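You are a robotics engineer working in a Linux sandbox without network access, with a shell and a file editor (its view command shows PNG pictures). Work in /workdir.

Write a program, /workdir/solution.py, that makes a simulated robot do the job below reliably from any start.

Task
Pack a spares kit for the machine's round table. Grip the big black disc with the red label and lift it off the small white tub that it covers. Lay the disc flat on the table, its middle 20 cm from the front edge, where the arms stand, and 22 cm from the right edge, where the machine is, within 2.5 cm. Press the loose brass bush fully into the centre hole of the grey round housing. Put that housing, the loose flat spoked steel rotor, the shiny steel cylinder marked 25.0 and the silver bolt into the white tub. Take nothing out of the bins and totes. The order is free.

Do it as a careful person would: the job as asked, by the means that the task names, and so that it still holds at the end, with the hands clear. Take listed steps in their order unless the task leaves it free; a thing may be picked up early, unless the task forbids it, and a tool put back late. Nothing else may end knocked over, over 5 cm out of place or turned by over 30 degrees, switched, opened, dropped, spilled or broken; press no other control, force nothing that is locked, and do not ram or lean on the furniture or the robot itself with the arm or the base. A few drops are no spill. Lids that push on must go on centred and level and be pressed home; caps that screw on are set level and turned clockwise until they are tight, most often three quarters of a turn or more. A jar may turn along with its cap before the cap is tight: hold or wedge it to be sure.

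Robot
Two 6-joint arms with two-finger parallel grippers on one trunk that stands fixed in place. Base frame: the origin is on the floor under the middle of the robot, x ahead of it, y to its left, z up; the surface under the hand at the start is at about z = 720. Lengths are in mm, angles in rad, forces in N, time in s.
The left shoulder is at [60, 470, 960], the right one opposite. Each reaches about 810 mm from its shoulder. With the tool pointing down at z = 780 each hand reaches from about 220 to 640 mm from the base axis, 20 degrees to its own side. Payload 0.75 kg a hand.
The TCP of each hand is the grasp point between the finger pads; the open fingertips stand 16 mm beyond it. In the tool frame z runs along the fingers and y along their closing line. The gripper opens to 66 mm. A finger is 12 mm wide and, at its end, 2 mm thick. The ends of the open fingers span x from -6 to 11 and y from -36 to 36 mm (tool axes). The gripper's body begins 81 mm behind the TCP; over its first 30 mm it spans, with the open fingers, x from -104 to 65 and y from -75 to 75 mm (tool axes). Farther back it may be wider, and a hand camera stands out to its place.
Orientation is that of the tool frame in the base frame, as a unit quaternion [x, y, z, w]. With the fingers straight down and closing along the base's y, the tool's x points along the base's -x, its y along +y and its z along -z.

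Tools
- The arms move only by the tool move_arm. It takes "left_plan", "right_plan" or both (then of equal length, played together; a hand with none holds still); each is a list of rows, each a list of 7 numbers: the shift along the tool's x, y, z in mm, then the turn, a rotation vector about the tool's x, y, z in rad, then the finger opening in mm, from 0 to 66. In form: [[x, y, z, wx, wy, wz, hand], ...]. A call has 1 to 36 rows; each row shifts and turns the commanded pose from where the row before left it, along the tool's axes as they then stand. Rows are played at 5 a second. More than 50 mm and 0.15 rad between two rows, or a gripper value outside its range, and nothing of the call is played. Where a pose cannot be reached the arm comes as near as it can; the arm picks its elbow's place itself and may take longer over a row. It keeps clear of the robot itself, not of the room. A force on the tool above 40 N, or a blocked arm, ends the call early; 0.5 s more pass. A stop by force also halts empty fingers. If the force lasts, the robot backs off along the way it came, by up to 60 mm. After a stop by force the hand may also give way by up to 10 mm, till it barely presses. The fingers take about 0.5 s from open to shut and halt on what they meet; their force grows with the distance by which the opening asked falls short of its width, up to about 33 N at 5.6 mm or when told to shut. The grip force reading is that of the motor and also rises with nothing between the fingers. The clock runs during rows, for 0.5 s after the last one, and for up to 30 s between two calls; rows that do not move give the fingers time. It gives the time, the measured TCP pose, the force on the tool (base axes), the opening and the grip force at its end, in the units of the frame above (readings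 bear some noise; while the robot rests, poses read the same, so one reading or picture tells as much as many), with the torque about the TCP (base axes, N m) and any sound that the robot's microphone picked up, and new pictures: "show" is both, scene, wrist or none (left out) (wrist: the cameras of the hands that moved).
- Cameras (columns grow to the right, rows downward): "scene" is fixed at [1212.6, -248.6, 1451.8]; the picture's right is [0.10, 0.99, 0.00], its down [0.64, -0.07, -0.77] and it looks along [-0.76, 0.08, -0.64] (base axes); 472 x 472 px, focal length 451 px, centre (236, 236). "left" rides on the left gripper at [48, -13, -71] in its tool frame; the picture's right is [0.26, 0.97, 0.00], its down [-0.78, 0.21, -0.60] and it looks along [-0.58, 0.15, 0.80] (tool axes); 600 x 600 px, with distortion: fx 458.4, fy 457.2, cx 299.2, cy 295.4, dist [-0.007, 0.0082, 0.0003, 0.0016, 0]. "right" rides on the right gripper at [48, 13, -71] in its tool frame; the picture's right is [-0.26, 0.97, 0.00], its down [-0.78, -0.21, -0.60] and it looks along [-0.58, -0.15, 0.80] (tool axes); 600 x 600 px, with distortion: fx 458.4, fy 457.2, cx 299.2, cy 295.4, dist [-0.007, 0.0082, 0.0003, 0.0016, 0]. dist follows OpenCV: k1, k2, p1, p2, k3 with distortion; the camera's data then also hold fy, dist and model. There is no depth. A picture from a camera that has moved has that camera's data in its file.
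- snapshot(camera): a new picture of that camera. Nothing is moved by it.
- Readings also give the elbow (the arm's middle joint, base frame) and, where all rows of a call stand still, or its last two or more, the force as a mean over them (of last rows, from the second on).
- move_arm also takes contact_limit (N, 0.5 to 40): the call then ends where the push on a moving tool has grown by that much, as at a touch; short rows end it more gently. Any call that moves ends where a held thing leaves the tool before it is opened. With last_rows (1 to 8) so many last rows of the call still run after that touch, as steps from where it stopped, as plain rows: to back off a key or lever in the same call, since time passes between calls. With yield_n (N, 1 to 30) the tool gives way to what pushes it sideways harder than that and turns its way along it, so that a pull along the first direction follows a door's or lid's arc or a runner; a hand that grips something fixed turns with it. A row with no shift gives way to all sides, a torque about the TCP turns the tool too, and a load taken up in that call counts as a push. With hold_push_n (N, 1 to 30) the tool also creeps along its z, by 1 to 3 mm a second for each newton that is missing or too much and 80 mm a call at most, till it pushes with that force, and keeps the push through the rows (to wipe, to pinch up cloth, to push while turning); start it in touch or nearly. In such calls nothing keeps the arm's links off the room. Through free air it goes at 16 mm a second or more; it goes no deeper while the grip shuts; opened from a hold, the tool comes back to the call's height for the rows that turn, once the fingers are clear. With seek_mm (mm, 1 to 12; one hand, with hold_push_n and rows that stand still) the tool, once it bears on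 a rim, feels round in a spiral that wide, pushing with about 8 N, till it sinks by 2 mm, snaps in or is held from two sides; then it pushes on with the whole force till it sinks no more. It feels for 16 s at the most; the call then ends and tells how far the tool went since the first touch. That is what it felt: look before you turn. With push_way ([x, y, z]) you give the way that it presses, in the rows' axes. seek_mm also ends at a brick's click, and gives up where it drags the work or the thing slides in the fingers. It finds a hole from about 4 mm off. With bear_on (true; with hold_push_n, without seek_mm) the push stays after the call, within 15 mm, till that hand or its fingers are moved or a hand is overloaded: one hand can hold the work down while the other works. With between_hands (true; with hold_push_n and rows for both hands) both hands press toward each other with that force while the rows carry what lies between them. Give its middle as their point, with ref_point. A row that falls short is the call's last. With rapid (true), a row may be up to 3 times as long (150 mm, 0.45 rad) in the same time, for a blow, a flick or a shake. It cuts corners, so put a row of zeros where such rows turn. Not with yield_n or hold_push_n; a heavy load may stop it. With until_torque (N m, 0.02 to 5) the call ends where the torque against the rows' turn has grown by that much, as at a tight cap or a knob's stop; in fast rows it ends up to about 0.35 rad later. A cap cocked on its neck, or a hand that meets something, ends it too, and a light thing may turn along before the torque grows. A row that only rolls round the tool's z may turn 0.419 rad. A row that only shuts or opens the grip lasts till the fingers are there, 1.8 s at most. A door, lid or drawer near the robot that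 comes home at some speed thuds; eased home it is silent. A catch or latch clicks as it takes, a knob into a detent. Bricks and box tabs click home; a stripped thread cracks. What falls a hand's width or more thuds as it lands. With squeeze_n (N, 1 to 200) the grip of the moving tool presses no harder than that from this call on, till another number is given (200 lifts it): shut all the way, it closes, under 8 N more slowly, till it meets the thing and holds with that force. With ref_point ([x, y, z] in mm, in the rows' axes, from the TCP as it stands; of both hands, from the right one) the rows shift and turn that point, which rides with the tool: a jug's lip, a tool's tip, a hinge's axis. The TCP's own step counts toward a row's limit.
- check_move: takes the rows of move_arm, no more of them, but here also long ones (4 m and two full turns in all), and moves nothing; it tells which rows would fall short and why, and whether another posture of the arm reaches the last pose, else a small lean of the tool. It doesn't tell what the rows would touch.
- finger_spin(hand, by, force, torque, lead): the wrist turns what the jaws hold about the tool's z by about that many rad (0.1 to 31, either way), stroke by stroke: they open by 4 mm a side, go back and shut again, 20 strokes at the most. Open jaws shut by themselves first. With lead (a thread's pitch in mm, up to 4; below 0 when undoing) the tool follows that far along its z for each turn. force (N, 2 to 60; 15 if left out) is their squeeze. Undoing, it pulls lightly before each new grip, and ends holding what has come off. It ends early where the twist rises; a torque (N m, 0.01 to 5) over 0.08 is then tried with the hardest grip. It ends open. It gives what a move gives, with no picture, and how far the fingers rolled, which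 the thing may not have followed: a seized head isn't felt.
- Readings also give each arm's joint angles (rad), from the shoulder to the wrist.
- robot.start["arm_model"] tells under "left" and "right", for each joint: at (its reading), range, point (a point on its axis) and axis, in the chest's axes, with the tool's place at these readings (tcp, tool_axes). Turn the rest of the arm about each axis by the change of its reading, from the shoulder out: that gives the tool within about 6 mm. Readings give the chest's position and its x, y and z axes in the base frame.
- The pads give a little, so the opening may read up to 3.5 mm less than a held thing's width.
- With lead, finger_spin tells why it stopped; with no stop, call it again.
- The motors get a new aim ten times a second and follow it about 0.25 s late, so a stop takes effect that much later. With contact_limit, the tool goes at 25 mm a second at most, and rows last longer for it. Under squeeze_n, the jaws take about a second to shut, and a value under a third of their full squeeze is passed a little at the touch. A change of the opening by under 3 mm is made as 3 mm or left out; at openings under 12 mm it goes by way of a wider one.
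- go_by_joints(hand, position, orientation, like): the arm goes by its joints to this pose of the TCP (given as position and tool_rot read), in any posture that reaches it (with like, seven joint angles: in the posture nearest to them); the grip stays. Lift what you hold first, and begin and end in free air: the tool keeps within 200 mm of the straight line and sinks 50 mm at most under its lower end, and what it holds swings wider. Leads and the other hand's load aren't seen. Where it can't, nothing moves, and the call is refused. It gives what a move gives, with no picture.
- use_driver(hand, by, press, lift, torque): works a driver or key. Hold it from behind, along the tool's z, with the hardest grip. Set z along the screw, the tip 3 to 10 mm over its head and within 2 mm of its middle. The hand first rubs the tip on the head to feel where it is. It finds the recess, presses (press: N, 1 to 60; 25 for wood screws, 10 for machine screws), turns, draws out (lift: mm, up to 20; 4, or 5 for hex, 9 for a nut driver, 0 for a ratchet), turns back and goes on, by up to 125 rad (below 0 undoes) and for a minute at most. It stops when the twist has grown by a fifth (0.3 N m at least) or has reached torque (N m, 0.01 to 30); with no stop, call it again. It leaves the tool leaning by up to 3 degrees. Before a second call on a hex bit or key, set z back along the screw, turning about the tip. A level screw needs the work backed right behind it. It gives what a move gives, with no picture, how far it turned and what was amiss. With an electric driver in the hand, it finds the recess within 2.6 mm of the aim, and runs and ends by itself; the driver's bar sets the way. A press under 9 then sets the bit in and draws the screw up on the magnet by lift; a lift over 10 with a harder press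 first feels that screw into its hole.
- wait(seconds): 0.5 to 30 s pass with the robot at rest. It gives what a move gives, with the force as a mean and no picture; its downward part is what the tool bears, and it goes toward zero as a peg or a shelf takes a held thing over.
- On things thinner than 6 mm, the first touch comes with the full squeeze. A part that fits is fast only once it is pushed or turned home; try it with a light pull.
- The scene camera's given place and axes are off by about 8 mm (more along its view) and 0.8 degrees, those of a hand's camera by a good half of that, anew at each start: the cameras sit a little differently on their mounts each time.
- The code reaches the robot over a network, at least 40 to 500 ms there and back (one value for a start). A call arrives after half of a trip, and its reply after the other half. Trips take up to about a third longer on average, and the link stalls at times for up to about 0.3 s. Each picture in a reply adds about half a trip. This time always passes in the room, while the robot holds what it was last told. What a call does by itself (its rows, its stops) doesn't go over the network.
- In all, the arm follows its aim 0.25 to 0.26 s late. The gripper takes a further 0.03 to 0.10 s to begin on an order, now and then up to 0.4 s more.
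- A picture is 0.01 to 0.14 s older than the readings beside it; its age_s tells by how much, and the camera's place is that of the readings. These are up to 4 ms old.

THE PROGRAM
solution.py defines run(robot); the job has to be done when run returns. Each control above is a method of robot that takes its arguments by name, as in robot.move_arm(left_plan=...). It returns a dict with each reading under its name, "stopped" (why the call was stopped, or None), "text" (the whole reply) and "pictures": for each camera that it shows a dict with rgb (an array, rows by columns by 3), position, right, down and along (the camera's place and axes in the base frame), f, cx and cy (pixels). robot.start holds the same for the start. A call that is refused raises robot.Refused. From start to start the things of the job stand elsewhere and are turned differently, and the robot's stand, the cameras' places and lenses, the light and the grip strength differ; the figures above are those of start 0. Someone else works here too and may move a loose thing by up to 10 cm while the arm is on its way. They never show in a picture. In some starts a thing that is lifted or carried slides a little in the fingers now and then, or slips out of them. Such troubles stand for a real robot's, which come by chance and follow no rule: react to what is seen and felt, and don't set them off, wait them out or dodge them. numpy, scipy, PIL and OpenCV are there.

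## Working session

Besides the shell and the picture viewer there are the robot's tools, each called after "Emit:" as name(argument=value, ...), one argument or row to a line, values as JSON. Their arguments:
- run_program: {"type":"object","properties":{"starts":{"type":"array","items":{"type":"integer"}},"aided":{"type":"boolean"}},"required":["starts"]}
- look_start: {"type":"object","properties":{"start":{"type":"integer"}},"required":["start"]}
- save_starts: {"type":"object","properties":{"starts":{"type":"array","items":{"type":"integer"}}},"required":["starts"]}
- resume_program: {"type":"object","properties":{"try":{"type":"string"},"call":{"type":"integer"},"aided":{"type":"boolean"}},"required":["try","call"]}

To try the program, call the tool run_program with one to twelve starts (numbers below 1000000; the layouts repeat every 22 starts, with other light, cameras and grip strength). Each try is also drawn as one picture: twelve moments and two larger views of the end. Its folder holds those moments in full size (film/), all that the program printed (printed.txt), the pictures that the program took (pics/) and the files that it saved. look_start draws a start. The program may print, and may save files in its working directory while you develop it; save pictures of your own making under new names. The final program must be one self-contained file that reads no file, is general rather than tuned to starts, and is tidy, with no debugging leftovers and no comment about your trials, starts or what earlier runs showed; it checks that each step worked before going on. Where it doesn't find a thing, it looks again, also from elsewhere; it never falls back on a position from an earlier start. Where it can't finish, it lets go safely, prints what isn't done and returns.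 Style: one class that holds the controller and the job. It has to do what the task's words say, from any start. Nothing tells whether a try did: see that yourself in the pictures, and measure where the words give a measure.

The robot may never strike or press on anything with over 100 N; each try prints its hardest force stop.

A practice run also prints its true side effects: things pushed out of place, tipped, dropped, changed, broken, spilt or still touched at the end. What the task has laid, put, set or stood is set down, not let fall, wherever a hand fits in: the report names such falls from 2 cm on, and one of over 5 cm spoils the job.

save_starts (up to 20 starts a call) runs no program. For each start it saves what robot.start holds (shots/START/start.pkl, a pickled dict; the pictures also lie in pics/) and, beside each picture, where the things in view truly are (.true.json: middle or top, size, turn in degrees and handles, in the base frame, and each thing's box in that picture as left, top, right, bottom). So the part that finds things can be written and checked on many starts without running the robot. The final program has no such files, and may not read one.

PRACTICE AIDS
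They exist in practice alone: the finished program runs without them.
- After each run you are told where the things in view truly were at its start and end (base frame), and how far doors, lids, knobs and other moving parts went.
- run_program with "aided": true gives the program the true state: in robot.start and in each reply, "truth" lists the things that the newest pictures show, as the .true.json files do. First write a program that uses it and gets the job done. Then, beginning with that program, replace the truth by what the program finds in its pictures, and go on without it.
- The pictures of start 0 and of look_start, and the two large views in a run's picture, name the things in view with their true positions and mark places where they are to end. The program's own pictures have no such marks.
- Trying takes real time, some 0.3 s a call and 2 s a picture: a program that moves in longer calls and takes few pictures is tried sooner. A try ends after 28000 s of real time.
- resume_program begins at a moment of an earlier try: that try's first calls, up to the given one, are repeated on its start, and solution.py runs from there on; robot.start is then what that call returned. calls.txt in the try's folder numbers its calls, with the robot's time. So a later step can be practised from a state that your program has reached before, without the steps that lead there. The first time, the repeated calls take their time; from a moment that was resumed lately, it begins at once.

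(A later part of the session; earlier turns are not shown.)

```bash
cd /workdir; cat src/a_geometry.py src/b_vision.py
```

```text
"""Packs a spares kit: uncovers the tub, presses the bush into the housing and fills the tub.

The arms are soft and their readings are off by degrees, so everything is measured with the
hand cameras. The fingers' outline tells where a camera sits on its hand, the round parts on
the table tell the errors of the joints, and each grip is aimed anew from close by.
Lengths are in mm and angles in rad, in the base frame.
"""
from contextlib import suppress
from itertools import product
from types import SimpleNamespace as Record

import cv2
import numpy as np
from scipy.spatial.transform import Rotation

HANDS = ("left", "right")
JOINTS = [0, 1, 3, 4, 5, 6]
UP = np.array([0.0, 0.0, 1.0])
TABLE = 720.0
OPEN = 66.0
SEAT = 17.0  # how high the foot of the bush is over the table when it is pressed home

# A finger in the tool frame: the middle of its end, half its width and its thickness there,
# and by how much its near, far, inner and outer sides flare per mm behind the end.
TIP = np.array([3.3, 0.0, 17.0])
TIP_HALF, TIP_THICK = 5.0, 1.55
FLARE_NEAR, FLARE_FAR, FLARE_IN, FLARE_OUT = 0.206, 0.349, 0.093, 0.424


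# ---------------------------------------------------------------- geometry

def turn(vector):
    return cv2.Rodrigues(np.asarray(vector, float))[0]


def turn_vector(matrix):
    return Rotation.from_matrix(matrix).as_rotvec()


def nearest_rotation(axes):
    return Rotation.from_matrix(np.array(axes).T).as_matrix()


def skew(v):
    return np.array([[0, -v[2], v[1]], [v[2], 0, -v[0]], [-v[1], v[0], 0]])


def heading(angle):
    """Level unit vector(s) at this angle from the x axis."""
    return np.stack([np.cos(angle), np.sin(angle), np.zeros_like(angle)], -1)


def bearing(vector):
    return float(np.arctan2(vector[1], vector[0]))


def wrap(angle, period=2 * np.pi):
    return (angle + period / 2) % period - period / 2


def span(a, b):
    """Level distance between two points."""
    return float(np.hypot(a[0] - b[0], a[1] - b[1]))


def at_height(point, height):
    return np.array([point[0], point[1], TABLE + height])


def tool_down(yaw, lean=0.0, roll=0.0):
    """Fingers down and the camera facing yaw, the tips swung ahead by lean and to the left by roll."""
    return turn(yaw * UP) @ turn([roll, 0, 0]) @ turn([0, -lean, 0]) @ np.diag([-1.0, 1.0, -1.0])


def tool_yaw(rot):
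    return bearing(np.cross(rot[:, 1], UP))


def forward(arm, q):
    """Position and axes of the tool at these joint angles, and the Jacobian."""
    rot, shift, axes, points = np.eye(3), np.zeros(3), [], []
    for axis, point, angle in zip(arm.axes, arm.points, q - arm.q_model):
        axes.append(rot @ axis)
        points.append(rot @ point + shift)
        step = turn(axis * angle)
        shift, rot = shift + rot @ (point - step @ point), rot @ step
    p = rot @ arm.p_model + shift
    axes = np.array(axes)
    return p, rot @ arm.rot_model, np.vstack([np.cross(axes, p - np.array(points)).T, axes.T])


def inverse(arm, p, rot, q):
    """Joint angles near q that give this tool pose, or None."""
    weight = np.array([1, 1, 1, 200, 200, 200.0])
    for _ in range(40):
        p_now, rot_now, jac = forward(arm, q)
        error = np.r_[p - p_now, turn_vector(rot @ rot_now.T)] * weight
        if np.abs(error).max() < 0.01:
            return q
        jac = jac * weight[:, None]
        step = jac.T @ np.linalg.solve(jac @ jac.T + 4 * np.eye(6), error)
        q = q + step * min(1.0, 0.3 / np.abs(step).max())
    return None


def true_pose(arm, q):
    """Where the tool truly is when the joints read q, and the Jacobian."""
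    p, rot, jac = forward(arm, q + arm.errors[:6])
    return p + arm.errors[6:9], rot, jac


def true_joints(arm, p, rot, q):
    """The joint readings near q at which the tool truly has this pose, or None."""
    q = inverse(arm, p - arm.errors[6:9], rot, q + arm.errors[:6])
    if q is not None:
        q = q - arm.errors[:6]
        if np.all((q > arm.limits[0] + 0.05) & (q < arm.limits[1] - 0.05)) and q[2] > 0.55:
            return q
    return None


def camera_pose(arm, q):
    """A hand camera's true place and axes. Its tilt is about the fingertips, which fix its place."""
    p, rot, _ = true_pose(arm, q)
    tilt = turn(arm.errors[9:])
    return p + rot @ (TIP + tilt @ (arm.camera_p - TIP)), rot @ tilt @ arm.camera_rot


def sight_of(arm, q, point):
    """A point in a camera's frame, and how that changes with the arm's errors and the point's x and y."""
    p, rot, jac = true_pose(arm, q)
    eye, eye_rot = camera_pose(arm, q)
    motion = np.c_[jac[:3] - skew(point - p) @ jac[3:], np.eye(3), -skew(point - p - rot @ TIP) @ rot]
    return (point - eye) @ eye_rot, -eye_rot.T @ motion, eye_rot[:2].T


def read_pose(reply, hand):
    return np.array(reply[hand + "_position"]), Rotation.from_quat(reply[hand + "_tool_rot"]).as_matrix()


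def project(view, points):
    c = (points - view.p) @ view.rot
    depth = np.maximum(c[..., 2], 1.0)
    x, y = c[..., 0] / depth, c[..., 1] / depth
    k1, k2, p1, p2 = view.dist[:4]
    r2 = np.minimum(x * x + y * y, 2.0)
    k = 1 + k1 * r2 + k2 * r2 * r2
    return np.stack([x * k + 2 * p1 * x * y + p2 * (r2 + 2 * x * x),
                     y * k + p1 * (r2 + 2 * y * y) + 2 * p2 * x * y], -1) * view.f + view.centre


def sample(image, uv):
    """Bilinear values of an image at points, zero outside it."""
    flat = uv.reshape(-1, 2).astype(np.float32)
    grid = np.resize(flat, (len(flat) // 512 + 1, 512, 2))
    values = cv2.remap(image, grid[..., 0], grid[..., 1], cv2.INTER_LINEAR)
    return values.reshape(-1, *image.shape[2:])[:len(flat)].reshape(uv.shape[:-1] + image.shape[2:])


# ---------------------------------------------------------------- outlines

# Round things: the height of the face that is matched, the outer radius, and the circles that
# show as (radius, height, side); side 1 is the half toward the camera, -1 the other, 0 all.
HOUSING = [(24, 21, -1), (23.2, 21.8, 1), (24, 0.5, 1), (20.5, 22, 0), (12.2, 22, 1)]
SHAPES = {
    "disc": Record(top=46.0, radius=90.0, circles=[(90, 45.5, -1), (90, 45.5, 1), (90, 0, 1)]),
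    "housing": Record(top=22.0, radius=24.0, circles=HOUSING + [(6.1, 22, 0)]),
    "bushed housing": Record(top=22.0, radius=24.0, circles=HOUSING + [(10.2, 29.9, 0), (3.8, 30, 0)]),
    "bush": Record(top=13.0, radius=10.5, circles=[(10.2, 12.9, 0), (3.8, 13, 0)]),
    "cylinder": Record(top=25.0, radius=24.0, circles=[(23.9, 24.8, -1), (23.9, 24.8, 1)]),
    "rotor": Record(top=9.5, radius=27.0, circles=[(26.8, 9.2, -1), (21.8, 9.5, 0), (9.6, 12, -1)]),
    "bolt": Record(top=7.0, radius=30.0, circles=None),
    "tub": Record(top=60.0, radius=72.0, circles=None),
}


def segment(start, end, count):
    """Points along a line, and its direction at each."""
    start, end = np.array(start, float), np.array(end, float)
    way = (end - start) / np.linalg.norm(end - start)
    return start + np.linspace(0.08, 0.92, count)[:, None] * (end - start), np.tile(way, (count, 1))


def joined(parts):
    return np.vstack([p for p, _ in parts]), np.vstack([t for _, t in parts])


def round_outline(circles, eye):
    parts = []
    for radius, height, side in circles:
        out = heading(np.linspace(0, 2 * np.pi, int(24 + 1.5 * radius), endpoint=False))
        points = radius * out + height * UP
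        sight = eye - points
        facing = (out * sight).sum(1) / np.linalg.norm(sight, axis=1)
        shown = facing > 0.05 if side > 0 else facing < 0.05 if side < 0 else np.isfinite(facing)
        parts.append((points[shown], np.cross(UP, out[shown])))
    return joined(parts)


def tub_outline():
    parts = []
    for angle in np.arange(4) * np.pi / 2:
        out, along = heading(angle), heading(angle + np.pi / 2)
        for half in (58.7, 52.8):
            middle = half * out + 60 * UP
            parts.append(segment(middle - 48 * along, middle + 48 * along, 16))
    return joined(parts)


def outline(kind, base, yaw, eye):
    """Points and tangents of a thing's edges as seen from eye; base is the middle of its foot."""
    rot = turn(yaw * UP)
    eye = (eye - base) @ rot
    points, tangents = tub_outline() if kind == "tub" else round_outline(SHAPES[kind].circles, eye)
    return points @ rot.T + base, tangents @ rot.T


def finger_corners(gap, side, back):
    """Corners of a finger's section so far behind its end: near and far inner, far and near outer."""
    near, far = TIP[0] + TIP_HALF + FLARE_NEAR * back, TIP[0] - TIP_HALF - FLARE_FAR * back
    inner, outer = gap / 2 + FLARE_IN * back, gap / 2 + TIP_THICK + FLARE_OUT * back
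    return np.array([[x, side * y, TIP[2] - back]
                     for x, y in ((near, inner), (far, inner), (far, outer), (near, outer))])


def finger_outline(gap):
    parts = []
    for side in (-1, 1):
        end, root = finger_corners(gap, side, 0), finger_corners(gap, side, 30)
        for a, b in ((end[0], end[1]), (end[1], root[1]), (root[3], end[3])):
            parts.append(segment(*(a, b)[::-side], 10))
    return joined(parts)


# ---------------------------------------------------------------- edges

def image_normals(view, points, tangents):
    uv = project(view, points)
    along = project(view, points + 0.05 * tangents) - uv
    along /= np.linalg.norm(along, axis=1, keepdims=True) + 1e-9
    return uv, np.c_[along[:, 1], -along[:, 0]]


def find_edges(view, uv, normals, reach):
    """How far along each normal the nearest strong edge lies, and whether there is one."""
    steps = np.arange(-np.ceil(reach) - 3, np.ceil(reach) + 3.1, 0.5)
    profile = sample(view.smooth, uv[:, None] + steps[None, :, None] * normals[:, None])
    slope = np.linalg.norm(profile[:, 2:] - profile[:, :-2], axis=2)
    steps = steps[1:-1]
    peak = (slope[:, 1:-1] >= slope[:, :-2]) & (slope[:, 1:-1] >= slope[:, 2:])
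    off = steps[1:-1] / reach
    merit = np.sqrt(slope[:, 1:-1]) * peak * np.exp(-0.5 * off ** 2) * (np.abs(off) < 1.3)
    row, best = np.arange(len(uv)), merit.argmax(1) + 1
    a, b, c = slope[row, best - 1], slope[row, best], slope[row, best + 1]
    offset = steps[best] + 0.25 * np.clip((a - c) / np.minimum(a - 2 * b + c, -1e-9), -2, 2)
    edge, tangents = uv + offset[:, None] * normals, normals[:, ::-1] * [-1, 1]
    aslant = np.linalg.norm(sample(view.smooth, edge + tangents) - sample(view.smooth, edge - tangents), axis=1) / 2
    beside = np.minimum(slope[row, np.maximum(best - 5, 0)], slope[row, np.minimum(best + 5, len(steps) - 1)])
    return offset, (merit.max(1) > 0) & (b - beside > 1.2 * view.grain) & (aslant < 0.7 * b)


def fit_edges(view, model, x, steps, prior, reaches, usable):
    """Moves the parameters x until the model's outline lies on the picture's edges.

    model(x) gives points and tangents, and prior is the weight that holds x where it began.
    Returns x, its covariance, and the shares of the outline that are in view and that fit.
    """
    start = x
    for reach in reaches:
        points, tangents = model(x, None)
        uv, normals = image_normals(view, points, tangents)
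        offset, found = find_edges(view, uv, normals, reach)
        in_view = usable(uv, normals)
        jac = np.stack([((project(view, model(x + d, x)[0]) - uv) * normals).sum(1) / d.sum()
                        for d in np.diag(steps)], 1)
        change = np.zeros(len(x))
        for scale in (reach, reach / 2, reach / 4, reach / 4):
            miss = offset - jac @ change
            weight = (found & in_view) / (1 + (miss / max(scale, 0.6)) ** 2) ** 2
            normal = jac.T @ (jac * weight[:, None]) + prior
            change = np.linalg.solve(normal, jac.T @ (weight * offset) + prior @ (start - x))
        x = x + change
    fits = found & in_view & (np.abs(offset - jac @ change) < max(1.2, reaches[-1] / 2))
    return x, np.linalg.inv(normal), in_view.mean(), fits.sum() / max(in_view.sum(), 1)


def fit_mount(view, gap):
    """Where a camera sits in the tool frame, by the fingers' outline: a shift, or None.

    The view is given in the tool frame, at the camera's nominal place.
    """
    points, tangents = finger_outline(gap)
    normals = image_normals(view, points, tangents)[1]
    grid = np.mgrid[-14:14.1:0.8, -14:14.1:0.8, -14:14.1:2].reshape(3, -1).T @ view.rot.T
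    uv = project(view, points[::2] - grid[:, None])
    outside, inside = (sample(view.grey, uv + s * normals[::2]) for s in (4, -4))
    shift = grid[np.clip(np.log((outside + 0.05) / (inside + 0.05)), -0.7, 0.7).mean(1).argmax()]
    shift, _, in_view, fit = fit_edges(
        view, lambda x, _: (points - x, tangents), shift, [0.1] * 3, np.eye(3) / 100, (6, 3, 2),
        lambda uv, n: (sample(view.grey, uv + 5 * n) > 0.45) & (sample(view.grey, uv - 5 * n) < 0.45))
    return Record(shift=shift, merit=in_view * fit)


def refine(view, kind, base, yaw, slack, height_slack):
    """Fits a thing's outline to the picture from a guess that may be off by slack."""
    def model(x, seen_as):
        eye = view.p if seen_as is None else x[:3] + turn((x[3] - seen_as[3]) * UP) @ (view.p - seen_as[:3])
        return outline(kind, x[:3], x[3], eye)

    top = base + SHAPES[kind].top * UP
    scale = view.f[0] / max((top - view.p) @ view.rot[:, 2], 40.0)
    last = max(1.5, 0.6 * scale)
    reaches = np.geomspace(max(slack * scale, last), last, 4)
    prior = np.diag([1e-4, 1e-4, 4 / height_slack ** 2, 1.0 if SHAPES[kind].circles is None else 1e6])
    x, cov, in_view, fit = fit_edges(view, model, np.r_[base, yaw], [0.1, 0.1, 0.1, 0.002], prior,
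                                     reaches, lambda uv, n: sample(view.free, uv) > 0.9)
    return Record(kind=kind, base=x[:3], yaw=x[3], cov=cov[:3, :3], in_view=in_view, fit=fit, scale=scale,
                  doubt=0.008)


# ---------------------------------------------------------------- finding things

def make_view(picture):
    """A picture prepared for matching, its colours scaled so that the table is about 1."""
    rgb = picture["rgb"].astype(np.float32)
    few = rgb[::4, ::4].reshape(-1, 3)
    bright = few[few.sum(1) >= np.percentile(few.sum(1), 70)]
    colour = rgb / np.maximum(np.median(bright, axis=0), 30)
    smooth = cv2.GaussianBlur(np.sqrt(colour + 0.05), (0, 0), 0.9)
    grey = cv2.GaussianBlur(colour.mean(2), (0, 0), 0.9)
    slope = np.linalg.norm(smooth[::4, 1::4] - smooth[::4, :-1:4], axis=2)
    return Record(colour=colour, smooth=smooth, grey=grey,
                  grain=max(float(np.median(slope[grey[::4, :-1:4] > 0.6])), 0.002) + 0.001,
                  f=np.array([picture["f"], picture.get("fy", picture["f"])]),
                  centre=np.array([picture["cx"], picture["cy"]]), dist=picture.get("dist", np.zeros(5)))


def unhidden(view, bodies):
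    """1 where none of these convex bodies, each given by its corners, hides the picture."""
    free = np.ones(view.grey.shape, np.uint8)
    for corners in bodies:
        cv2.fillConvexPoly(free, cv2.convexHull(project(view, corners).round().astype(np.int32)), 0)
    return cv2.erode(free, np.ones((9, 9), np.uint8), borderValue=0).astype(np.float32)


def plan_view(view, middle, reach, height, step):
    """The picture laid onto a level plane: rows run along x and columns along y."""
    ticks = np.arange(-reach, reach + step / 2, step)
    points = np.stack(np.broadcast_arrays(middle[0] + ticks[:, None], middle[1] + ticks, middle[2] + height), -1)
    sight = points - view.p
    uv = project(view, points).astype(np.float32)
    scale = view.f[0] / np.linalg.norm(sight, axis=2)
    steep = (-sight[..., 2] * scale / view.f[0] > 0.4) & (sight @ view.rot[:, 2] > 20)
    blur = 0.5 * step * view.f[0] / max(view.p[2] - middle[2] - height, 60)
    smooth = cv2.GaussianBlur(view.smooth, (0, 0), blur) if blur > 0.8 else view.smooth
    return Record(points=points, step=step, pixels=scale * step,
                  image=cv2.remap(smooth, uv, None, cv2.INTER_LINEAR, borderMode=cv2.BORDER_REPLICATE),
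                  free=cv2.remap(view.free, uv, None, cv2.INTER_LINEAR) * steep)


def edge_field(plan, grain):
    """Direction of the edges as cos and sin of twice their angle, and their strength, at most 1."""
    gx, gy = (cv2.Sobel(plan.image, -1, *d) / 8 for d in ((0, 1), (1, 0)))
    strength = (gx * gx + gy * gy).sum(2)
    norm = plan.free / (strength + (3 * grain * np.minimum(plan.pixels, 1.5)) ** 2)
    fields = (gx * gx - gy * gy).sum(2), 2 * (gx * gy).sum(2), strength
    return [(f * norm).astype(np.float32) for f in fields]


def outline_response(fields, points, tangents, step):
    """At each place of a plan view, how well the edges there follow this outline."""
    half = int(np.abs(points[:, :2]).max() / step) + 4
    rows, cols = (points[:, :2] / step + half).round().astype(int).T
    angle = 2 * np.arctan2(tangents[:, 0], -tangents[:, 1])
    response = 0
    for field, value in zip(fields, (np.cos(angle), np.sin(angle))):
        kernel = np.zeros((2 * half + 1,) * 2, np.float32)
        np.add.at(kernel, (rows, cols), value / len(points))
        response = response + cv2.filter2D(field, -1, cv2.GaussianBlur(kernel, (0, 0), 0.7),
                                           borderType=cv2.BORDER_CONSTANT)
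    return response


def candidates(view, kind, middle, reach, sizes):
    """The places within reach of middle where the edges look most like this thing from above."""
    shape = SHAPES[kind]
    step = 3.0 if kind == "disc" else 1.5 if kind == "tub" or reach > 200 and kind != "bush" else 1.0
    plan = plan_view(view, middle, reach + shape.radius, shape.top, step)
    fields = edge_field(plan, view.grain)
    if shape.circles:
        rings = {(r, shape.top, 0) for r, height, _ in shape.circles if abs(height - shape.top) < 3}
        tries = [(s, 0.0, round_outline([(r * s, h, 0) for r, h, _ in rings], 1e4 * UP)) for s in sizes]
    else:
        tries = [(1.0, yaw, outline(kind, np.zeros(3), yaw, 1e4 * UP))
                 for yaw in np.arange(0, np.pi / 2, np.pi / 36)]
    responses = np.array([outline_response(fields, *lines, step) for _, _, lines in tries])
    best = responses.max(0) * (np.linalg.norm(plan.points[..., :2] - middle[:2], axis=2) <= reach)
    found = []
    for _ in range(5):
        row, col = np.unravel_index(best.argmax(), best.shape)
        if best[row, col] < 0.15:
            break
        yaw = tries[responses[:, row, col].argmax()][1]
        found += [(view.p + (plan.points[row, col] - view.p) / size - shape.top * UP, yaw) for size in sizes]
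        cv2.circle(best, (int(col), int(row)), int(0.6 * shape.radius / step), 0, -1)
    return found


def ring_colours(view, base, height, radii):
    """Colours on level rings round a point, where they are in view."""
    points = base + height * UP + np.array(radii)[:, None, None] * heading(np.linspace(0, 2 * np.pi, 36))
    uv = project(view, points.reshape(-1, 3))
    colours = sample(view.colour, uv)[sample(view.free, uv) > 0.9]
    return colours if len(colours) else np.full((1, 3), np.nan)


def yellowness(colours):
    return (np.minimum(colours[..., 0], colours[..., 1]) - colours[..., 2]) / (colours.sum(-1) + 0.1)


def blueness(colours):
    return (colours[..., 2] - colours[..., 1]) / (colours.sum(-1) + 0.1)


def redness(colours):
    return (colours[..., 0] - colours[..., 1:].max(-1)) / (colours.sum(-1) + 0.1)
```

```bash
cd /workdir; cat src/c_classify.py src/d_room.py
```

```text
def looks_right(view, seen):
    """Whether a fitted outline has the colours of the thing that was looked for."""
    shape = SHAPES[seen.kind]
    if seen.in_view < 0.6 or seen.fit < 0.55:
        return False

    def rings(*radii, height=shape.top):
        return ring_colours(view, seen.base, height, radii)

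    def level(colours):
        return np.median(colours.mean(1))

    if seen.kind == "tub":
        return True
    if not np.percentile(rings(shape.radius + 16, shape.radius + 22, height=0).mean(1), 65) > 0.55:
        return False
    if seen.kind == "disc":
        return level(rings(30, 50, 75)) < 0.5 and np.mean(redness(rings(66, 74, 82)) > 0.2) > 0.01
    if seen.kind in ("bush", "bushed housing"):
        height = SHAPES["bush"].top + SEAT * (seen.kind != "bush")
        face, hole = rings(6, 8, height=height), rings(0.5, 1.5, 2.5, height=height)
        glares = level(face) > 1.0 and np.median(yellowness(hole)) > 0.03
        return (glares or np.median(yellowness(face)) > 0.05) and level(hole) < 0.75 * level(face)
    hub = np.median(blueness(rings(6, 7.5, height=12 if seen.kind == "rotor" else shape.top)))
    if seen.kind == "rotor":
        return hub > 0.035 > np.median(blueness(rings(16, 24)))
    if seen.kind == "housing":
        return (0.3 < level(rings(14, 16, 18, 22)) < 0.88 and np.percentile(blueness(rings(8, 10, 12)), 85) < 0.035
                and level(rings(1, 2.5)) < 0.55 * level(rings(8, 10)))
    label = rings(*range(2, 14)).mean(1)
    return (level(rings(1, 3, 5)) > 0.5 and abs(hub) < 0.025
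            and 0.12 < np.percentile(label, 3) < 0.8 * np.percentile(label, 80))


def bolt_zones(along, across):
    """The shank, the head's wings, the table at both sides and beyond both ends, from above."""
    x, y = along, np.abs(across)
    wide = np.where(x < -16, 9, 5)
    return ((np.abs(x) < 28) & (y < 4.5), (np.abs(x + 25.5) < 3.5) & (y > 5) & (y < 9),
            (np.abs(x) < 33) & (y > wide + 5) & (y < wide + 11), (np.abs(np.abs(x) - 39) < 4) & (y < 9))


def find_bolt(view, middle, reach):
    """The bolt shows as a patch of fine detail of its shape on the smooth table."""
    step = 1.5 if reach > 100 else 1.0
    plan = plan_view(view, middle, reach + 45, SHAPES["bolt"].top, step)
    grey = plan.image.mean(2)
    detail = np.abs(grey - cv2.GaussianBlur(grey, (0, 0), 2.0 / step))
    busy = np.clip(cv2.GaussianBlur(detail, (0, 0), 1.0 / step) / 0.012 - 0.4, 0, 1)
    free = plan.free.astype(np.float32)
    busy = busy * free + 0.25 * (1 - free)
    dx, dy = np.mgrid[-45:45.1:step, -45:45.1:step]
    yaws = np.arange(0, 2 * np.pi, np.pi / 18)

    def zones(yaw, shift=(0, 0)):
        c, s = np.cos(yaw), np.sin(yaw)
        x, y = dx - shift[0], dy - shift[1]
        return bolt_zones(c * x + s * y, c * y - s * x)

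    def kernel(*place):
        return sum(w * z / z.sum() for w, z in zip((0.75, 0.25, -0.8, -0.6), zones(*place))).astype(np.float32)

    scores = np.array([cv2.filter2D(busy, -1, kernel(yaw)) for yaw in yaws])
    best = scores.max(0) * (np.linalg.norm(plan.points[..., :2] - middle[:2], axis=2) <= reach) * (grey > 0.5)
    row, col = np.unravel_index(best.argmax(), best.shape)
    if best[row, col] < 0.7:
        return None
    patch = cv2.getRectSubPix(busy, dx.shape, (float(col), float(row)))
    yaw = yaws[scores[:, row, col].argmax()]
    tries = [(yaw + d, shift) for d in np.linspace(-0.12, 0.12, 7) for shift in np.mgrid[-3:4, -3:4].reshape(2, -1).T]
    merits = np.array([(patch * kernel(*place)).sum() for place in tries])
    weights = np.exp((merits - merits.max()) / 0.02)
    yaw, shift = (np.average([place[i] for place in tries], 0, weights) for i in (0, 1))
    return Record(kind="bolt", base=np.r_[plan.points[row, col, :2] + shift, middle[2]], yaw=yaw, cov=None,
                  fit=float(merits.max()), in_view=1.0, scale=plan.pixels[row, col] / step)


def detect(view, kind, middle, reach, rough=False):
    """The best match for a thing on the table within reach of middle, or None."""
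    if kind == "bolt":
        return find_bolt(view, middle, reach)
    best = None
    for base, yaw in candidates(view, kind, middle, reach, (0.9, 0.95, 1.0, 1.05, 1.1) if rough else (1.0,)):
        seen = refine(view, kind, base, yaw, 6 if kind == "disc" else 2.5, 20)
        seen.doubt *= 5 if rough else 1
        if looks_right(view, seen) and (best is None or seen.fit > best.fit + 0.02):
            best = seen
    return best


def trace(view, kind, base, yaw, reach):
    """The outline of a thing that is known to be near base, be it in shade or partly hidden; or None."""
    fits = [refine(view, kind, *guess, 4.0, 2.0) for guess in [(base, yaw)] + candidates(view, kind, base, reach, (1.0,))]
    fits = [seen for seen in fits if seen.in_view > 0.12 and seen.fit > 0.5 and span(seen.base, base) < reach]
    return max(fits, key=lambda seen: seen.fit * seen.in_view, default=None)


def flange_gap(view, base):
    """By how much the bush stands proud of its seat in a housing near base, or None if it isn't in it."""
    bush = trace(view, "bush", base + SEAT * UP, 0.0, 12.0)
    if bush is None:
        return None
    top = bush.base + SHAPES["bush"].top * UP
    hidden = unhidden(view, [top + 10.5 * heading(np.arange(16) * np.pi / 8) - np.array([8 * UP, 0 * UP] * 8)])
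    housing = trace(Record(**{**vars(view), "free": view.free * hidden}), "housing", base, 0.0, 12.0)
    if housing is None:
        return None
    sight = top - view.p
    on_axis = bush.base + sight * ((housing.base - top)[:2] @ sight[:2]) / (sight[:2] @ sight[:2])
    return on_axis[2] - housing.base[2] - SEAT if span(on_axis, housing.base) < 2 else None


# ---------------------------------------------------------------- the table

def median_shown(values, shown, axis):
    return np.ma.median(np.ma.masked_array(values, ~shown), axis)


def table_edge(view, inside, outward, width):
    """The edge that is met going outward from a place on the table: a point and a normal, or None.

    Shade before an edge goes on darkening up to it, so the edge is where the darkening ends.
    """
    steps = np.arange(0, 600, 2.0)
    points = (inside + steps[:, None, None] * heading(outward)
              + np.arange(-width, width, 4.0)[:, None] * heading(outward + np.pi / 2))
    uv = project(view, points)
    level, shown = sample(view.smooth, uv).mean(2), sample(view.free, uv) > 0.9
    drop, shown = level[:-3] - level[3:], shown[:-3] & shown[3:]
    shown &= shown.sum(1, keepdims=True) >= 15
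    darkening, change = (median_shown(d, shown, 1).filled(0) for d in (drop, np.abs(drop)))
    first = int(np.argmax(change > 0.07))
    if first < 8 or median_shown(level[first - 8:first], shown[first - 8:first], None) < 0.75:
        return None
    end = first + int(np.argmax(darkening[first:] < 0.008))
    distance = steps[end - 7 + change[end - 7:end + 4].argmax()] + 3

    def line(x, _):
        middle, along = inside + x[0] * heading(x[1]), width * heading(x[1] + np.pi / 2)
        return segment(middle - along, middle + along, 80)

    x, _, in_view, fit = fit_edges(view, line, np.array([distance, outward]), [0.1, 0.002], np.diag([1e-4, 100]),
                                   (6, 4, 2), lambda uv, n: sample(view.free, uv) > 0.9)
    if in_view * width < 30 or fit < 0.4:
        return None
    return Record(point=inside + x[0] * heading(x[1]), normal=heading(x[1]))


def table_levels(views):
    """Places on the table, and the brightest and the usual level that the views show at each."""
    points = np.stack([*np.mgrid[200:950:5.0, -500:600:5.0], np.full((150, 220), TABLE)], -1)
    levels, shown = [], []
    for view in views:
        sight, uv = points - view.p, project(view, points)
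        levels.append(sample(view.grey, uv))
        shown.append((sample(view.free, uv) > 0.9) & (sight @ view.rot[:, 2] > 50)
                     & (-sight[..., 2] > 0.45 * np.linalg.norm(sight, axis=2)))
    levels, shown = np.array(levels), np.array(shown)
    return points, np.ma.masked_array(levels, ~shown).max(0).filled(1), median_shown(levels, shown, 0).filled(1)


# ---------------------------------------------------------------- room to move

# The gripper's body in the tool frame: its rail, the box on its far side, its camera and the wrist.
BODY = np.array([[x, y, z] for xs, ys, zs in (
    ((-32, 0, 32), range(-75, 76, 25), (-81,)), ((-104, -80, -55), (-25, 0, 25), (-81, -135)),
    ((40, 65), (-30, 0, 30), (-60,)), ((-45, 45), (-45, 45), (-150, -200))) for x in xs for y in ys for z in zs])
# What is in the way is given as upright columns: rows of x, y, radius and height above the table.
FAR = 1e5
PLATFORM = [188 - FAR, 0, FAR, 165]
BIN_HEIGHT, CLUTTER_HEIGHT = 195.0, 20.0


def hand_points(gap):
    return np.vstack([BODY] + [finger_corners(gap, side, back)
                               for side in (-1, 1) for back in (0, 7, 15, 25, 40, 60, 80)])


def columns_of(thing):
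    if thing.kind == "tub":
        parts = [(x, y, 15, 60) for x in np.linspace(-45, 45, 5) for y in np.linspace(-45, 45, 5)]
    elif thing.kind == "bolt":
        parts = [(-24, 0, 10, 18)] + [(x, 0, 6, 13) for x in range(-16, 25, 8)]
    elif thing.kind == "disc":
        parts = [(0, 0, 90, 46), (0, 0, 12, 56)]
    elif thing.kind in ("housing", "bushed housing"):
        parts = [(0, 0, 24, 30)]
    else:
        parts = [(0, 0, SHAPES[thing.kind].radius, SHAPES[thing.kind].top + 1)]
    parts = np.array(parts, float)
    return np.c_[parts[:, :2] @ turn(thing.yaw * UP)[:2, :2].T + thing.base[:2], parts[:, 2],
                 parts[:, 3] + thing.level - TABLE]


def corners_of(thing):
    """Points round a thing, at its foot and at its top."""
    ring = heading(np.linspace(0, 2 * np.pi, 16, endpoint=False))
    return np.vstack([np.array([x, y, z]) + radius * ring for x, y, radius, height in columns_of(thing)
                      for z in (thing.level, TABLE + height)])


def beside(points, columns):
    """Level distance from each point to each column."""
    return np.linalg.norm(points[:, None, :2] - columns[:, :2], axis=2) - columns[:, 2]


def clearance(points, columns):
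    aside, above = beside(points, columns), points[:, 2:] - TABLE - columns[:, 3]
    return np.where((aside > 0) & (above > 0), np.hypot(aside, above), np.maximum(aside, above)).min(initial=FAR)


def between(p_from, rot_from, p, rot, share):
    """The pose at a share of the way between two, turning about the upright without passing behind."""
    spin = (tool_yaw(rot) - tool_yaw(rot_from)) * UP
    swing = turn_vector(rot_from.T @ turn(-spin) @ rot)
    return p_from + share * (p - p_from), turn(share * spin) @ rot_from @ turn(share * swing)


def strain(arm, wrist):
    """How hard it is for the arm to have its wrist at these points: near full stretch it sticks."""
    stretch = np.linalg.norm(wrist - arm.shoulder, axis=-1)
    cost = (np.maximum(stretch - 520, 0) / 25) ** 2 + (np.maximum(260 - stretch, 0) / 30) ** 2
    return np.where(stretch < 572, cost, np.inf)


def burden(arm, kind, p, rot):
    """The share of its strength that an arm's shoulder needs to lift a thing at this pose."""
    own = 10.5 * span(p - 200 * rot[:, 2], arm.shoulder) + 8 * span(p, arm.shoulder)
    return (own + 1.55 * GRIPS[kind].weight * span(p, arm.shoulder)) / arm.strength
```

```bash
cd /workdir; cat src/e_control.py src/f_seeing.py
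```

```text
# ---------------------------------------------------------------- the robot and the job

# By how much a joint's command has to lead it to move it backward and forward: a fixed part and
# a part per mm of the level lever from the joint to the tool. It also gives way per N mm of load.
LEADS = np.outer([-1, 1], [2.3, 0, 0, 2.7, 3.8, 2.5]) * 1e-3
LEVER_LEADS = np.array([[0, -85, -45, 0, 0, 0], [0, -8, 0, 0, 0, 0]]) * 1e-6
GIVE = np.array([0, 3.8, 3.0, 35.0, 35.0, 0]) * 1e-6
# Spread of an arm's errors: its joints' zeros, the place of its foot and the tilt of its camera.
ERROR_SPREAD = np.array([0.06] * 6 + [10.0] * 3 + [0.007] * 3)
JOINT_NOISE = 0.002
STRAY = 18.0  # a thing that is seen farther than this from its place has been moved
STRENGTH = 13300.0  # the moment in N mm that a shoulder lifts

# Places of a camera from which the table is surveyed, with the hand's yaw and lean in degrees.
SURVEY = {
    "right": [((320, -430, 1120), 0, -25), ((280, -220, 1120), 10, -20), ((300, -120, 1060), 50, -10),
              ((480, -300, 1040), 110, -10), ((500, -370, 930), 155, 25)],
    "left": [((280, 80, 1100), -30, -15), ((300, 120, 1020), 10, 0), ((420, 300, 1060), -90, -10),
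             ((290, 300, 1120), -10, -20)],
}
FRONT_VIEWS = [((500, -370, 930), 155, 25), ((520, -420, 920), 165, 20), ((470, -300, 900), 150, 25)]
RIGHT_VIEWS = [((320, -430, 1120), 0, -25), ((420, -380, 1040), -70, -10), ((380, -450, 1060), -30, -20)]

# How things are gripped: the height of the fingertips over the foot, the width there, the
# opening to come with, and the weight in N.
GRIPS = {
    "disc": Record(low=47.0, width=24.0, opening=46.0, weight=4.5),
    "bush": Record(low=7.5, width=21.0, opening=38.0, weight=0.0),
    "housing": Record(low=8.0, width=48.0, opening=OPEN, weight=0.8),
    "bushed housing": Record(low=8.0, width=48.0, opening=OPEN, weight=0.8),
    "cylinder": Record(low=10.0, width=48.0, opening=OPEN, weight=3.0),
    "rotor": Record(low=2.5, width=54.0, opening=OPEN, weight=0.6),
    "bolt": Record(low=2.0, width=10.0, opening=28.0, weight=0.4),
    "tub": Record(low=46.0, width=4.0, opening=22.0, weight=0.0),
}
PAD = TIP - [0, 0, 4]
LEANS = np.radians([0, 5, 10, 15, 20, 26, 32, 38, -8, -16])
TURNS = np.radians(np.arange(-105, 106, 15))

# The tub's contents in the order of packing, each with its place in the tub and its foot's height.
LAYOUT = {"bolt": (0.0, 37.0, 2.0), "cylinder": (-24.5, 0.0, 2.0), "bushed housing": (24.5, 0.0, 2.0),
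          "rotor": (-21.0, 0.0, 27.0)}
TUB_LEAN, PRESS_LEAN, BOLT_ROLL = np.radians([10.5, 10.5, 20])
TUB_WALL = 55.0
COVER_HEIGHT, FROM_FRONT, FROM_RIGHT = 25.0, 200.0, 220.0


def led_pose(arm, q, way, push=0.0):
    """The command that brings the joints to q; way is -1 to 1 as each moves backward or forward.

    It bears what the hand holds, and pushes down with so many N more.
    """
    levers = forward(arm, q)[2][2]
    load = GRIPS[arm.held.kind].weight if arm.held and arm.held.borne else 0.0
    back, forth = arm.leads + LEVER_LEADS * np.abs(levers) + (load - push) * GIVE * levers
    return forward(arm, q + (back + forth) / 2 + way * np.maximum(forth - back, 0) / 2)[:2]


def grip_place(thing, rot):
    """Where the TCP is when it grips a thing with these axes."""
    lean = np.arccos(-rot[2, 2])
    pad = thing.base + (GRIPS[thing.kind].low + 4 * np.cos(lean) + 5 * np.sin(lean)) * UP
    if thing.kind == "bolt":
        pad = pad - 6 * heading(thing.yaw)
    return pad - rot @ PAD


def headroom(kind, rot):
    """From how far back along the fingers a thing is approached, so that they begin clear of its top."""
    top = 56.0 if kind == "disc" else 30.0 if "housing" in kind else SHAPES[kind].top
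    return max(top + 8 - GRIPS[kind].low, 20) / -rot[2, 2]


def grips(arm):
    """Whether the fingers stand as far apart as the held thing is wide."""
    return abs(arm.gap + 1 - GRIPS[arm.held.kind].width) < min(5, GRIPS[arm.held.kind].width * 0.6)


def set_at(thing, base, yaw=None):
    """A thing as it would be at another place."""
    return Record(**{**vars(thing), "base": base, "level": base[2], "mark": None,
                     "yaw": thing.yaw if yaw is None else yaw})


class Setback(Exception):
    """A step didn't work as planned."""


class KitPacker:
    """The controller of both arms, and the job."""

    def __init__(self, robot):
        self.robot = robot
        self.arms = {hand: self.make_arm(hand) for hand in HANDS}
        self.things, self.packed, self.shots = {}, {}, []
        self.fixtures, self.clutter, self.lane = np.array([PLATFORM]), np.zeros((0, 4)), np.zeros((0, 4))
        self.front = self.right = self.goal = self.tub_home = None
        self.take_readings(robot.start)

    def make_arm(self, hand):
        start = self.robot.start
        model, picture = start["arm_model"][hand], start["pictures"][hand]
        chest, axes = np.array(start["chest position"]), np.array(model["axis"])[JOINTS]
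        p, rot = read_pose(start, hand)
        camera_rot = nearest_rotation([picture["right"], picture["down"], picture["along"]])
        points = np.array(model["point"])[JOINTS] + chest
        return Record(hand=hand, axes=axes / np.linalg.norm(axes, axis=1, keepdims=True), points=points,
                      shoulder=points[1], q_model=np.array(model["at"])[JOINTS], p_model=chest + model["tcp"],
                      rot_model=nearest_rotation(model["tool_axes"]), limits=np.array(model["range"])[JOINTS].T,
                      camera_p=(picture["position"] - p) @ rot, camera_rot=rot.T @ camera_rot,
                      errors=np.zeros(12), leads=LEADS.copy(), strength=STRENGTH, command=(p, rot),
                      opening=OPEN, held=None, parked=False)

    # ------------------------------------------------------------ moving

    def take_readings(self, reply):
        self.reply = reply
        for hand, arm in self.arms.items():
            q = np.array(reply[hand + "_joint angles"])[JOINTS]
            exact = inverse(arm, *read_pose(reply, hand), q)
            arm.q = q if exact is None else exact
            arm.gap = reply[hand + "_finger_gap"]
            arm.p, arm.rot, _ = true_pose(arm, arm.q)

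    def play(self, arm, commands, **options):
        """Plays the rows that take the commanded pose through these poses."""
        rows = []
        for p, rot in commands:
            p_from, rot_from = arm.command
            swing = turn_vector(rot_from.T @ rot)
            count = int(max(np.linalg.norm(p - p_from) / 48, np.linalg.norm(swing) / 0.145)) + 1
            for k in range(count):
                shift = (p - p_from) @ rot_from @ turn(swing * k / count)
                rows.append([*(np.r_[shift, swing] / count).tolist(), float(arm.opening)])
            arm.command = p, rot
        for first in range(0, len(rows), 36):
            self.take_readings(self.robot.move_arm(**{arm.hand + "_plan": rows[first:first + 36]}, **options))
            if self.reply["stopped"]:
                reason = self.reply["stopped"]
                self.regain_command(arm)
                raise Setback(f"the {arm.hand} arm was {reason}")

    def regain_command(self, arm):
        """Makes the commanded pose known by giving it outright."""
        arm.command = p, rot = led_pose(arm, arm.q, 0)
        self.take_readings(self.robot.go_by_joints(
            hand=arm.hand, position=p.tolist(), orientation=Rotation.from_matrix(rot).as_quat().tolist(),
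            like=self.reply[arm.hand + "_joint angles"]))

    def move(self, arm, *goals, step=35.0, free=True):
        """Takes the true tool along straight lines through these poses.

        Each joint's command leads it by as much as its friction takes, and slackens at the end.
        In free air, what a joint then still lacks is added to its lead.
        """
        start, q, way, commands = (arm.p, arm.rot), arm.q, np.zeros(6), []
        for goal in goals:
            swing = max(np.linalg.norm(turn_vector(start[1].T @ goal[1])), abs(tool_yaw(goal[1]) - tool_yaw(start[1])))
            count = int(1.5 * max(np.linalg.norm(goal[0] - start[0]) / step, swing / 0.13)) + 2
            for share in np.sin(np.arange(1, count + 1) / count * np.pi / 2) ** 2:
                q_next = true_joints(arm, *between(*start, *goal, share), q)
                if q_next is None:
                    raise Setback(f"the {arm.hand} arm can't reach that far")
                way, q = np.clip(way + (q_next - q) / 0.0005, -1, 1), q_next
                commands.append(led_pose(arm, q, way))
            start = goal
        arm.parked = False
        self.play(arm, commands + commands[-1:] * 2 + [led_pose(arm, q, 0)] * 2)
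        self.log_move(arm, goals[-1], q, way)
        if free:
            arm.leads += np.array([way < -0.9, way > 0.9]) * np.clip(0.5 * (q - arm.q), -0.01, 0.01)

    def settle(self, arm, p, rot, tolerance=1.5):
        """Corrects a pose in free air until it is reached."""
        for _ in range(3):
            if np.linalg.norm(arm.p - p) > tolerance or np.linalg.norm(turn_vector(arm.rot.T @ rot)) > 0.03:
                self.move(arm, (p, rot))

    def press(self, arm, force):
        """Pushes straight down by loading just the joints that bear the push, and slackens again."""
        way = -np.sign(forward(arm, arm.q)[2][2]) * [0, 1, 1, 0, 0, 0]
        with suppress(Setback):
            self.play(arm, [led_pose(arm, arm.q, way, force * min(k / 6, 1)) for k in range(12)])
        self.log('  press', force, arm.p, self.reply[arm.hand + '_contact_force'])
        self.play(arm, [led_pose(arm, arm.q, 0)] * 2)

    def travel(self, arm, p, rot):
        """Goes to a pose in free air, no higher than it takes to pass over what lies between."""
        for other in self.arms.values():
            if other is not arm:
                self.park(other)
        self.pass_over(arm, p, rot)

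    def pass_over(self, arm, p, rot):
        points, margin, stair = hand_points(arm.opening), 25.0, FAR
        if arm.held:
            points, stair = np.vstack([hand_points(arm.gap), arm.held.corners]), 20.0
            margin = 10.0 + 1.5 * GRIPS[arm.held.kind].weight
        columns = np.vstack([self.obstacles(), self.clutter, [0, 0, FAR, 0]])
        poses = [between(arm.p, arm.rot, p, rot, share) for share in np.linspace(0, 1, int(span(p, arm.p) / 15) + 8)]
        needs = []
        for place, axes in poses:
            offsets = points @ axes.T
            heights = TABLE + margin + columns[:, 3] - offsets[:, 2:]
            needs.append(heights[beside(place + offsets, columns) < margin].max())
        needs = np.maximum(np.maximum(needs[:-1], needs[1:]), min(p[2], arm.p[2]))
        needs = np.minimum(np.maximum.accumulate(needs), np.maximum.accumulate(needs[::-1])[::-1])
        levels = np.r_[arm.p[2], needs.max() - (needs.max() - needs) // stair * stair, p[2]]
        corners = []
        for k, (place, axes) in enumerate(poses):
            before, after = levels[k:k + 2]
            heights = [after] * int(after > before + 1) if k == 0 else [before] * int(before > after + 1) \
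                if k == len(poses) - 1 else [before, after] * int(before != after)
            corners += [(np.r_[place[:2], height], axes) for height in heights]
        self.move(arm, *corners, (p, rot), step=22.0 if arm.held else 35.0)

    def park(self, arm):
        if not arm.parked:
            side = np.sign(arm.shoulder[1])
            self.pass_over(arm, np.array([300, 420 * side, 1000]), tool_down(-0.2 * side))
            arm.parked = True

    def set_opening(self, arm, opening):
        if opening != arm.opening and arm.held is None:
            arm.opening = opening
            self.play(arm, [arm.command] * 3)

    # ------------------------------------------------------------ seeing

    def take_view(self, arm):
        view = make_view(self.robot.snapshot(camera=arm.hand)["pictures"][arm.hand])
        view.arm, view.q, view.sightings = arm, arm.q, {}
        view.gap, view.load = arm.gap, [arm.held.corners] if arm.held and arm.held.kind != "bush" else []
        self.shots.append(Record(arm=arm, q=arm.q, sightings=view.sightings))
        self.place_view(view)
        return view

    def place_view(self, view):
        """Gives a view the place of its camera, as well as that is known by now."""
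        view.p, view.rot = view.arm.camera_p, view.arm.camera_rot
        fingers = [np.vstack([finger_corners(view.gap, side, back) for back in (0, 62)]) for side in (-1, 1)]
        view.free = unhidden(view, fingers + view.load)
        view.p, view.rot = camera_pose(view.arm, view.q)

    def view_from(self, arm, eye, yaw, lean):
        rot = tool_down(*np.radians([yaw, lean]))
        self.set_opening(arm, OPEN)
        self.travel(arm, eye - rot @ arm.camera_p, rot)
        return self.take_view(arm)

    def look_at(self, arms, point, distance, aside=0.0):
        """A view of a point between the open fingers, from as steeply above as an arm reaches."""
        options = []
        for arm in arms:
            for lean in np.arange(-0.45, 0.5, 0.1):
                rot = tool_down(bearing(point - arm.shoulder) + aside, lean)
                p = point - rot @ (arm.camera_p + distance * arm.camera_rot @ [0, 0.33 if arm.held else -0.15, 1])
                options.append(Record(arm=arm, p=p, rot=rot, cost=2 * lean + 0.5 * arm.parked))
        pose = self.easiest(options, OPEN, self.obstacles(), 20.0)
        if pose is None:
            return None
        self.set_opening(pose.arm, OPEN)
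        self.travel(pose.arm, pose.p, pose.rot)
        return self.take_view(pose.arm)

    def find_mount(self, arm, views):
        """Corrects a camera's place on its hand, from the fingers against the brightest backgrounds."""
        view = Record(**vars(views[0]))
        view.p, view.rot = arm.camera_p, arm.camera_rot
        view.grey = np.max([np.minimum(v.grey, 1.0) for v in views], axis=0)
        view.smooth = np.max([np.minimum(v.smooth, 1.0) for v in views], axis=0)
        mount = fit_mount(view, views[0].gap)
        self.log('mount', arm.hand, mount)
        arm.camera_p = arm.camera_p + mount.shift

    def note(self, view, seen, level, stray):
        """Records a sighting of a thing whose foot is at level. Over stray from its mark, it gets a new one."""
        known, top = self.things.get(seen.kind), SHAPES[seen.kind].top
        if seen.cov is not None:
            sight = seen.base + top * UP - view.p
            along = 0.7 / (SHAPES[seen.kind].radius * seen.scale) + seen.doubt
            seen.cov = seen.cov + np.outer(sight, sight) * along ** 2 + np.eye(3) * (0.1 + 0.3 / seen.scale) ** 2
            seen.base = seen.base + seen.cov[2] / (seen.cov[2, 2] + 1.0) * (level - seen.base[2])
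        moved = known is None or known.mark is None or span(known.mark.xy, seen.base) > stray
        seen.mark, seen.level = Record(xy=seen.base[:2].copy(), anchor=None) if moved else known.mark, level
        if seen.cov is not None:
            view.sightings[seen.kind] = Record(sight=sight @ view.rot, cov=view.rot.T @ seen.cov @ view.rot,
                                               mark=seen.mark, height=level + top)
        if seen.kind == "tub":
            shoulder = min((arm.shoulder for arm in self.arms.values()), key=lambda at: span(at, seen.base))
            axis = known.yaw if self.packed else bearing(seen.base - shoulder)
            seen.yaw = axis + wrap(seen.yaw - axis, np.pi / 2)
        self.things[seen.kind] = seen

    def calibrate(self, rough=False):
        """Finds the arms' errors with which all sightings of each thing agree, on the table top."""
        shots = [shot for shot in self.shots if shot.sightings]
        marks = list({id(s.mark): s.mark for shot in shots for s in shot.sightings.values()}.values())
        column = {id(mark): 24 + 2 * k for k, mark in enumerate(marks)}
        spreads = [1e3 if mark.anchor is None else 2.0 for mark in marks]
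        weights = np.r_[ERROR_SPREAD, ERROR_SPREAD, np.repeat(spreads, 2)] ** -2.0
        for patience in (100, 30, 10, 5, 3, 2.5) if rough else (4, 3, 2.5):
            errors = np.concatenate([self.arms[hand].errors for hand in HANDS]
                                    + [m.xy - (m.xy if m.anchor is None else m.anchor) for m in marks])
            normal, pull = np.diag(weights), -weights * errors
            for shot in shots:
                count, first = len(shot.sightings), 12 * HANDS.index(shot.arm.hand)
                jac, miss, cov = np.zeros((3 * count, len(errors))), np.zeros(3 * count), np.zeros((3 * count,) * 2)
                for k, s in enumerate(shot.sightings.values()):
                    rows, at = slice(3 * k, 3 * k + 3), column[id(s.mark)]
                    sight, jac[rows, first:first + 12], jac[rows, at:at + 2] = sight_of(
                        shot.arm, shot.q, np.r_[s.mark.xy, s.height])
                    miss[rows] = s.sight - sight
                    noise = JOINT_NOISE * jac[rows, first:first + 6]
                    own = s.cov + noise @ noise.T
                    excess = miss[rows] @ np.linalg.solve(own, miss[rows]) / patience ** 2
                    cov[rows, rows] = s.cov + max(excess - 1, 0) * own
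                noise = JOINT_NOISE * jac[:, first:first + 6]
                weighted = np.linalg.solve(cov + noise @ noise.T, jac).T
                normal, pull = normal + weighted @ jac, pull + weighted @ miss
            change = np.linalg.solve(normal, pull)
            for k, hand in enumerate(HANDS):
                self.arms[hand].errors += change[12 * k:12 * k + 12]
            for mark in marks:
                mark.xy += change[column[id(mark)]:][:2]
        self.take_readings(self.reply)

    def take_bearings(self, view, but):
        """Improves the arms' errors by the known things that a view shows."""
        for kind, thing in list(self.things.items()):
            if kind not in ("bolt", but) and thing.mark and not self.holder(kind):
                seen = detect(view, kind, np.r_[thing.base[:2], thing.level], STRAY)
                if seen:
                    self.note(view, seen, thing.level, STRAY)
        self.calibrate()
        self.place_view(view)

    def spot(self, kind, view, reach, middle=None):
        """Whether a view shows a thing within reach of its last place; the sighting is recorded."""
        if view is None:
            return False
        if middle is None:
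            middle = np.r_[self.things[kind].base[:2], self.things[kind].level]
        seen = self.search(kind, view, middle, reach)
        self.log_seen(kind, seen, view)
        if seen is not None:
            self.accept(view, seen, middle[2])
        return seen is not None

    def confirm(self, kind, view):
        """Whether as much of a thing's outline as shows is about at its place, which is set right by it."""
        thing = self.things[kind]
        seen = trace(view, kind, thing.base, thing.yaw, 14.0)
        self.log_seen(kind, seen, view)
        if seen is not None:
            self.accept(view, seen, thing.level)
        return seen is not None

    def accept(self, view, seen, level):
        """Records a sighting, improves the arms' errors by it, and places it anew by them."""
        eye, eye_rot, first = view.p, view.rot, Record(**vars(seen))
        self.note(view, first, level, STRAY)
        self.take_bearings(view, seen.kind)
        seen.base = view.p + view.rot @ ((seen.base - eye) @ eye_rot)
        if seen.cov is None:
            seen.base = seen.base + (view.p - seen.base) * (level - seen.base[2]) / (view.p - seen.base)[2]
        self.note(view, seen, level, STRAY)
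        self.log('      ->', seen.base)

    def search(self, kind, view, middle, reach):
        """The best match for a thing on the open table, or None."""
        if kind == "bolt":
            others = [corners_of(thing) for other, thing in self.things.items() if other != kind
                      and (thing.base - view.p) @ view.rot[:, 2] > 50 and not self.holder(other)]
            view = Record(**{**vars(view), "free": view.free * unhidden(view, others)})
        seen = detect(view, kind, middle, reach)
        if seen and beside(seen.base[None], self.fixtures).min() > 5 and (
                self.front is None or self.inside(seen.base) > 0):
            return seen
        return None

    def inside(self, points):
        """How far points lie within the table's front and right edges."""
        return np.minimum(*[(edge.point - points) @ edge.normal for edge in (self.front, self.right)])

    def find(self, kind, level=TABLE):
        """Looks for a thing round its last place, from several sides, and then all over the table."""
        arms = [arm for arm in self.arms.values() if arm.held] or list(self.arms.values())
        if kind in self.things:
            top = self.things[kind].base + SHAPES[kind].top * UP
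            for distance, aside in ((280, 0.0), (330, 0.7), (330, -0.7)):
                if self.spot(kind, self.look_at(arms, top, distance, aside), 130.0):
                    return
            level = self.things[kind].level
        for arm in arms:
            for pose in SURVEY[arm.hand][:4]:
                if self.spot(kind, self.view_from(arm, *pose), 400.0, np.array([450, 0, level])):
                    return
        raise Setback(f"the {kind} is nowhere to be seen")

    def survey(self):
        """Measures the arms' errors and maps the table."""
        views = []
        for arm in self.arms.values():
            self.regain_command(arm)
        for hand, poses in SURVEY.items():
            own = [self.view_from(self.arms[hand], *pose) for pose in poses]
            self.find_mount(self.arms[hand], own)
            views += own
        for rough in (True, False):
            for view in views:
                self.place_view(view)
                view.sightings.clear()
                for kind in ("disc", "housing", "bush", "cylinder", "rotor"):
                    level = TABLE + COVER_HEIGHT * (kind == "disc")
                    middle, reach = (self.things[kind].mark.xy, 30) if not rough and kind in self.things else ((450, 0), 400)
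                    seen = detect(view, kind, np.r_[middle, level], reach, rough)
                    if seen:
                        self.note(view, seen, level, 90.0 if rough else 30.0)
            if len(self.things) < 3:
                raise Setback("too few things are in sight")
            self.calibrate(rough)
        for thing in self.things.values():
            thing.base, thing.mark.anchor = np.r_[thing.mark.xy, thing.level], thing.mark.xy.copy()
        for view in views:
            self.place_view(view)
        self.map_table(views)
        bolts = list(filter(None, (self.search("bolt", view, at_height((450, 0), 0), 400) for view in views)))
        if bolts:
            self.note(None, max(bolts, key=lambda seen: seen.fit), TABLE, 0.0)

    def map_table(self, views):
        """Finds the table's edges, the row of bins behind the things, and what else lies about."""
        if "disc" not in self.things:
            self.find("disc", TABLE + COVER_HEIGHT)
        disc = self.things["disc"].base
        front = self.find_edge(views[4], FRONT_VIEWS, at_height((disc[0], -200), 0), np.pi, 200)
        self.right = self.find_edge(views[0], RIGHT_VIEWS, at_height((front.point[0] + 150, -250), 0), -np.pi / 2, 130)
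        self.front = front
        normals = np.array([front.normal[:2], self.right.normal[:2]])
        self.goal = at_height(np.linalg.solve(normals, [front.point @ front.normal - FROM_FRONT,
                                                        self.right.point @ self.right.normal - FROM_RIGHT]), 0)
        points, brightest, usual = table_levels(views)
        flat = points.reshape(-1, 3)
        bare = (self.inside(flat) > 15) & (np.linalg.norm(flat[:, :2] - disc[:2], axis=1) > 175)
        bare &= beside(flat, np.vstack([columns_of(t) for t in self.things.values()])).min(1) > 12
        bare = bare.reshape(usual.shape)

        def patches(mask):
            return cv2.morphologyEx((mask & bare).astype(np.uint8), cv2.MORPH_OPEN, np.ones((5, 5))) > 0

        bins = patches(brightest < 0.5) & (points[..., 0] > disc[0]) & (np.abs(points[..., 1] - disc[1]) < 450)
        back = points[bins][:, 0].min(initial=950.0)
        self.fixtures = np.array([PLATFORM, [back + FAR, 0, FAR, BIN_HEIGHT]])
        clutter = patches(usual < 0.74) & (points[..., 0] < back)
        rims = points[clutter & (cv2.erode(clutter.astype(np.uint8), np.ones((3, 3))) == 0)]
        self.clutter = np.c_[rims[:, :2], np.tile([2.0, CLUTTER_HEIGHT], (len(rims), 1))]
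        self.log('edges', self.front, self.right, 'goal', self.goal, 'back', back, 'clutter', len(rims))

    def find_edge(self, view, poses, inside, outward, width):
        edge = table_edge(view, inside, outward, width)
        for pose in poses:
            edge = edge or table_edge(self.view_from(self.arms["right"], *pose), inside, outward, width)
        if edge is None:
            raise Setback("an edge of the table is nowhere to be seen")
        return edge
```

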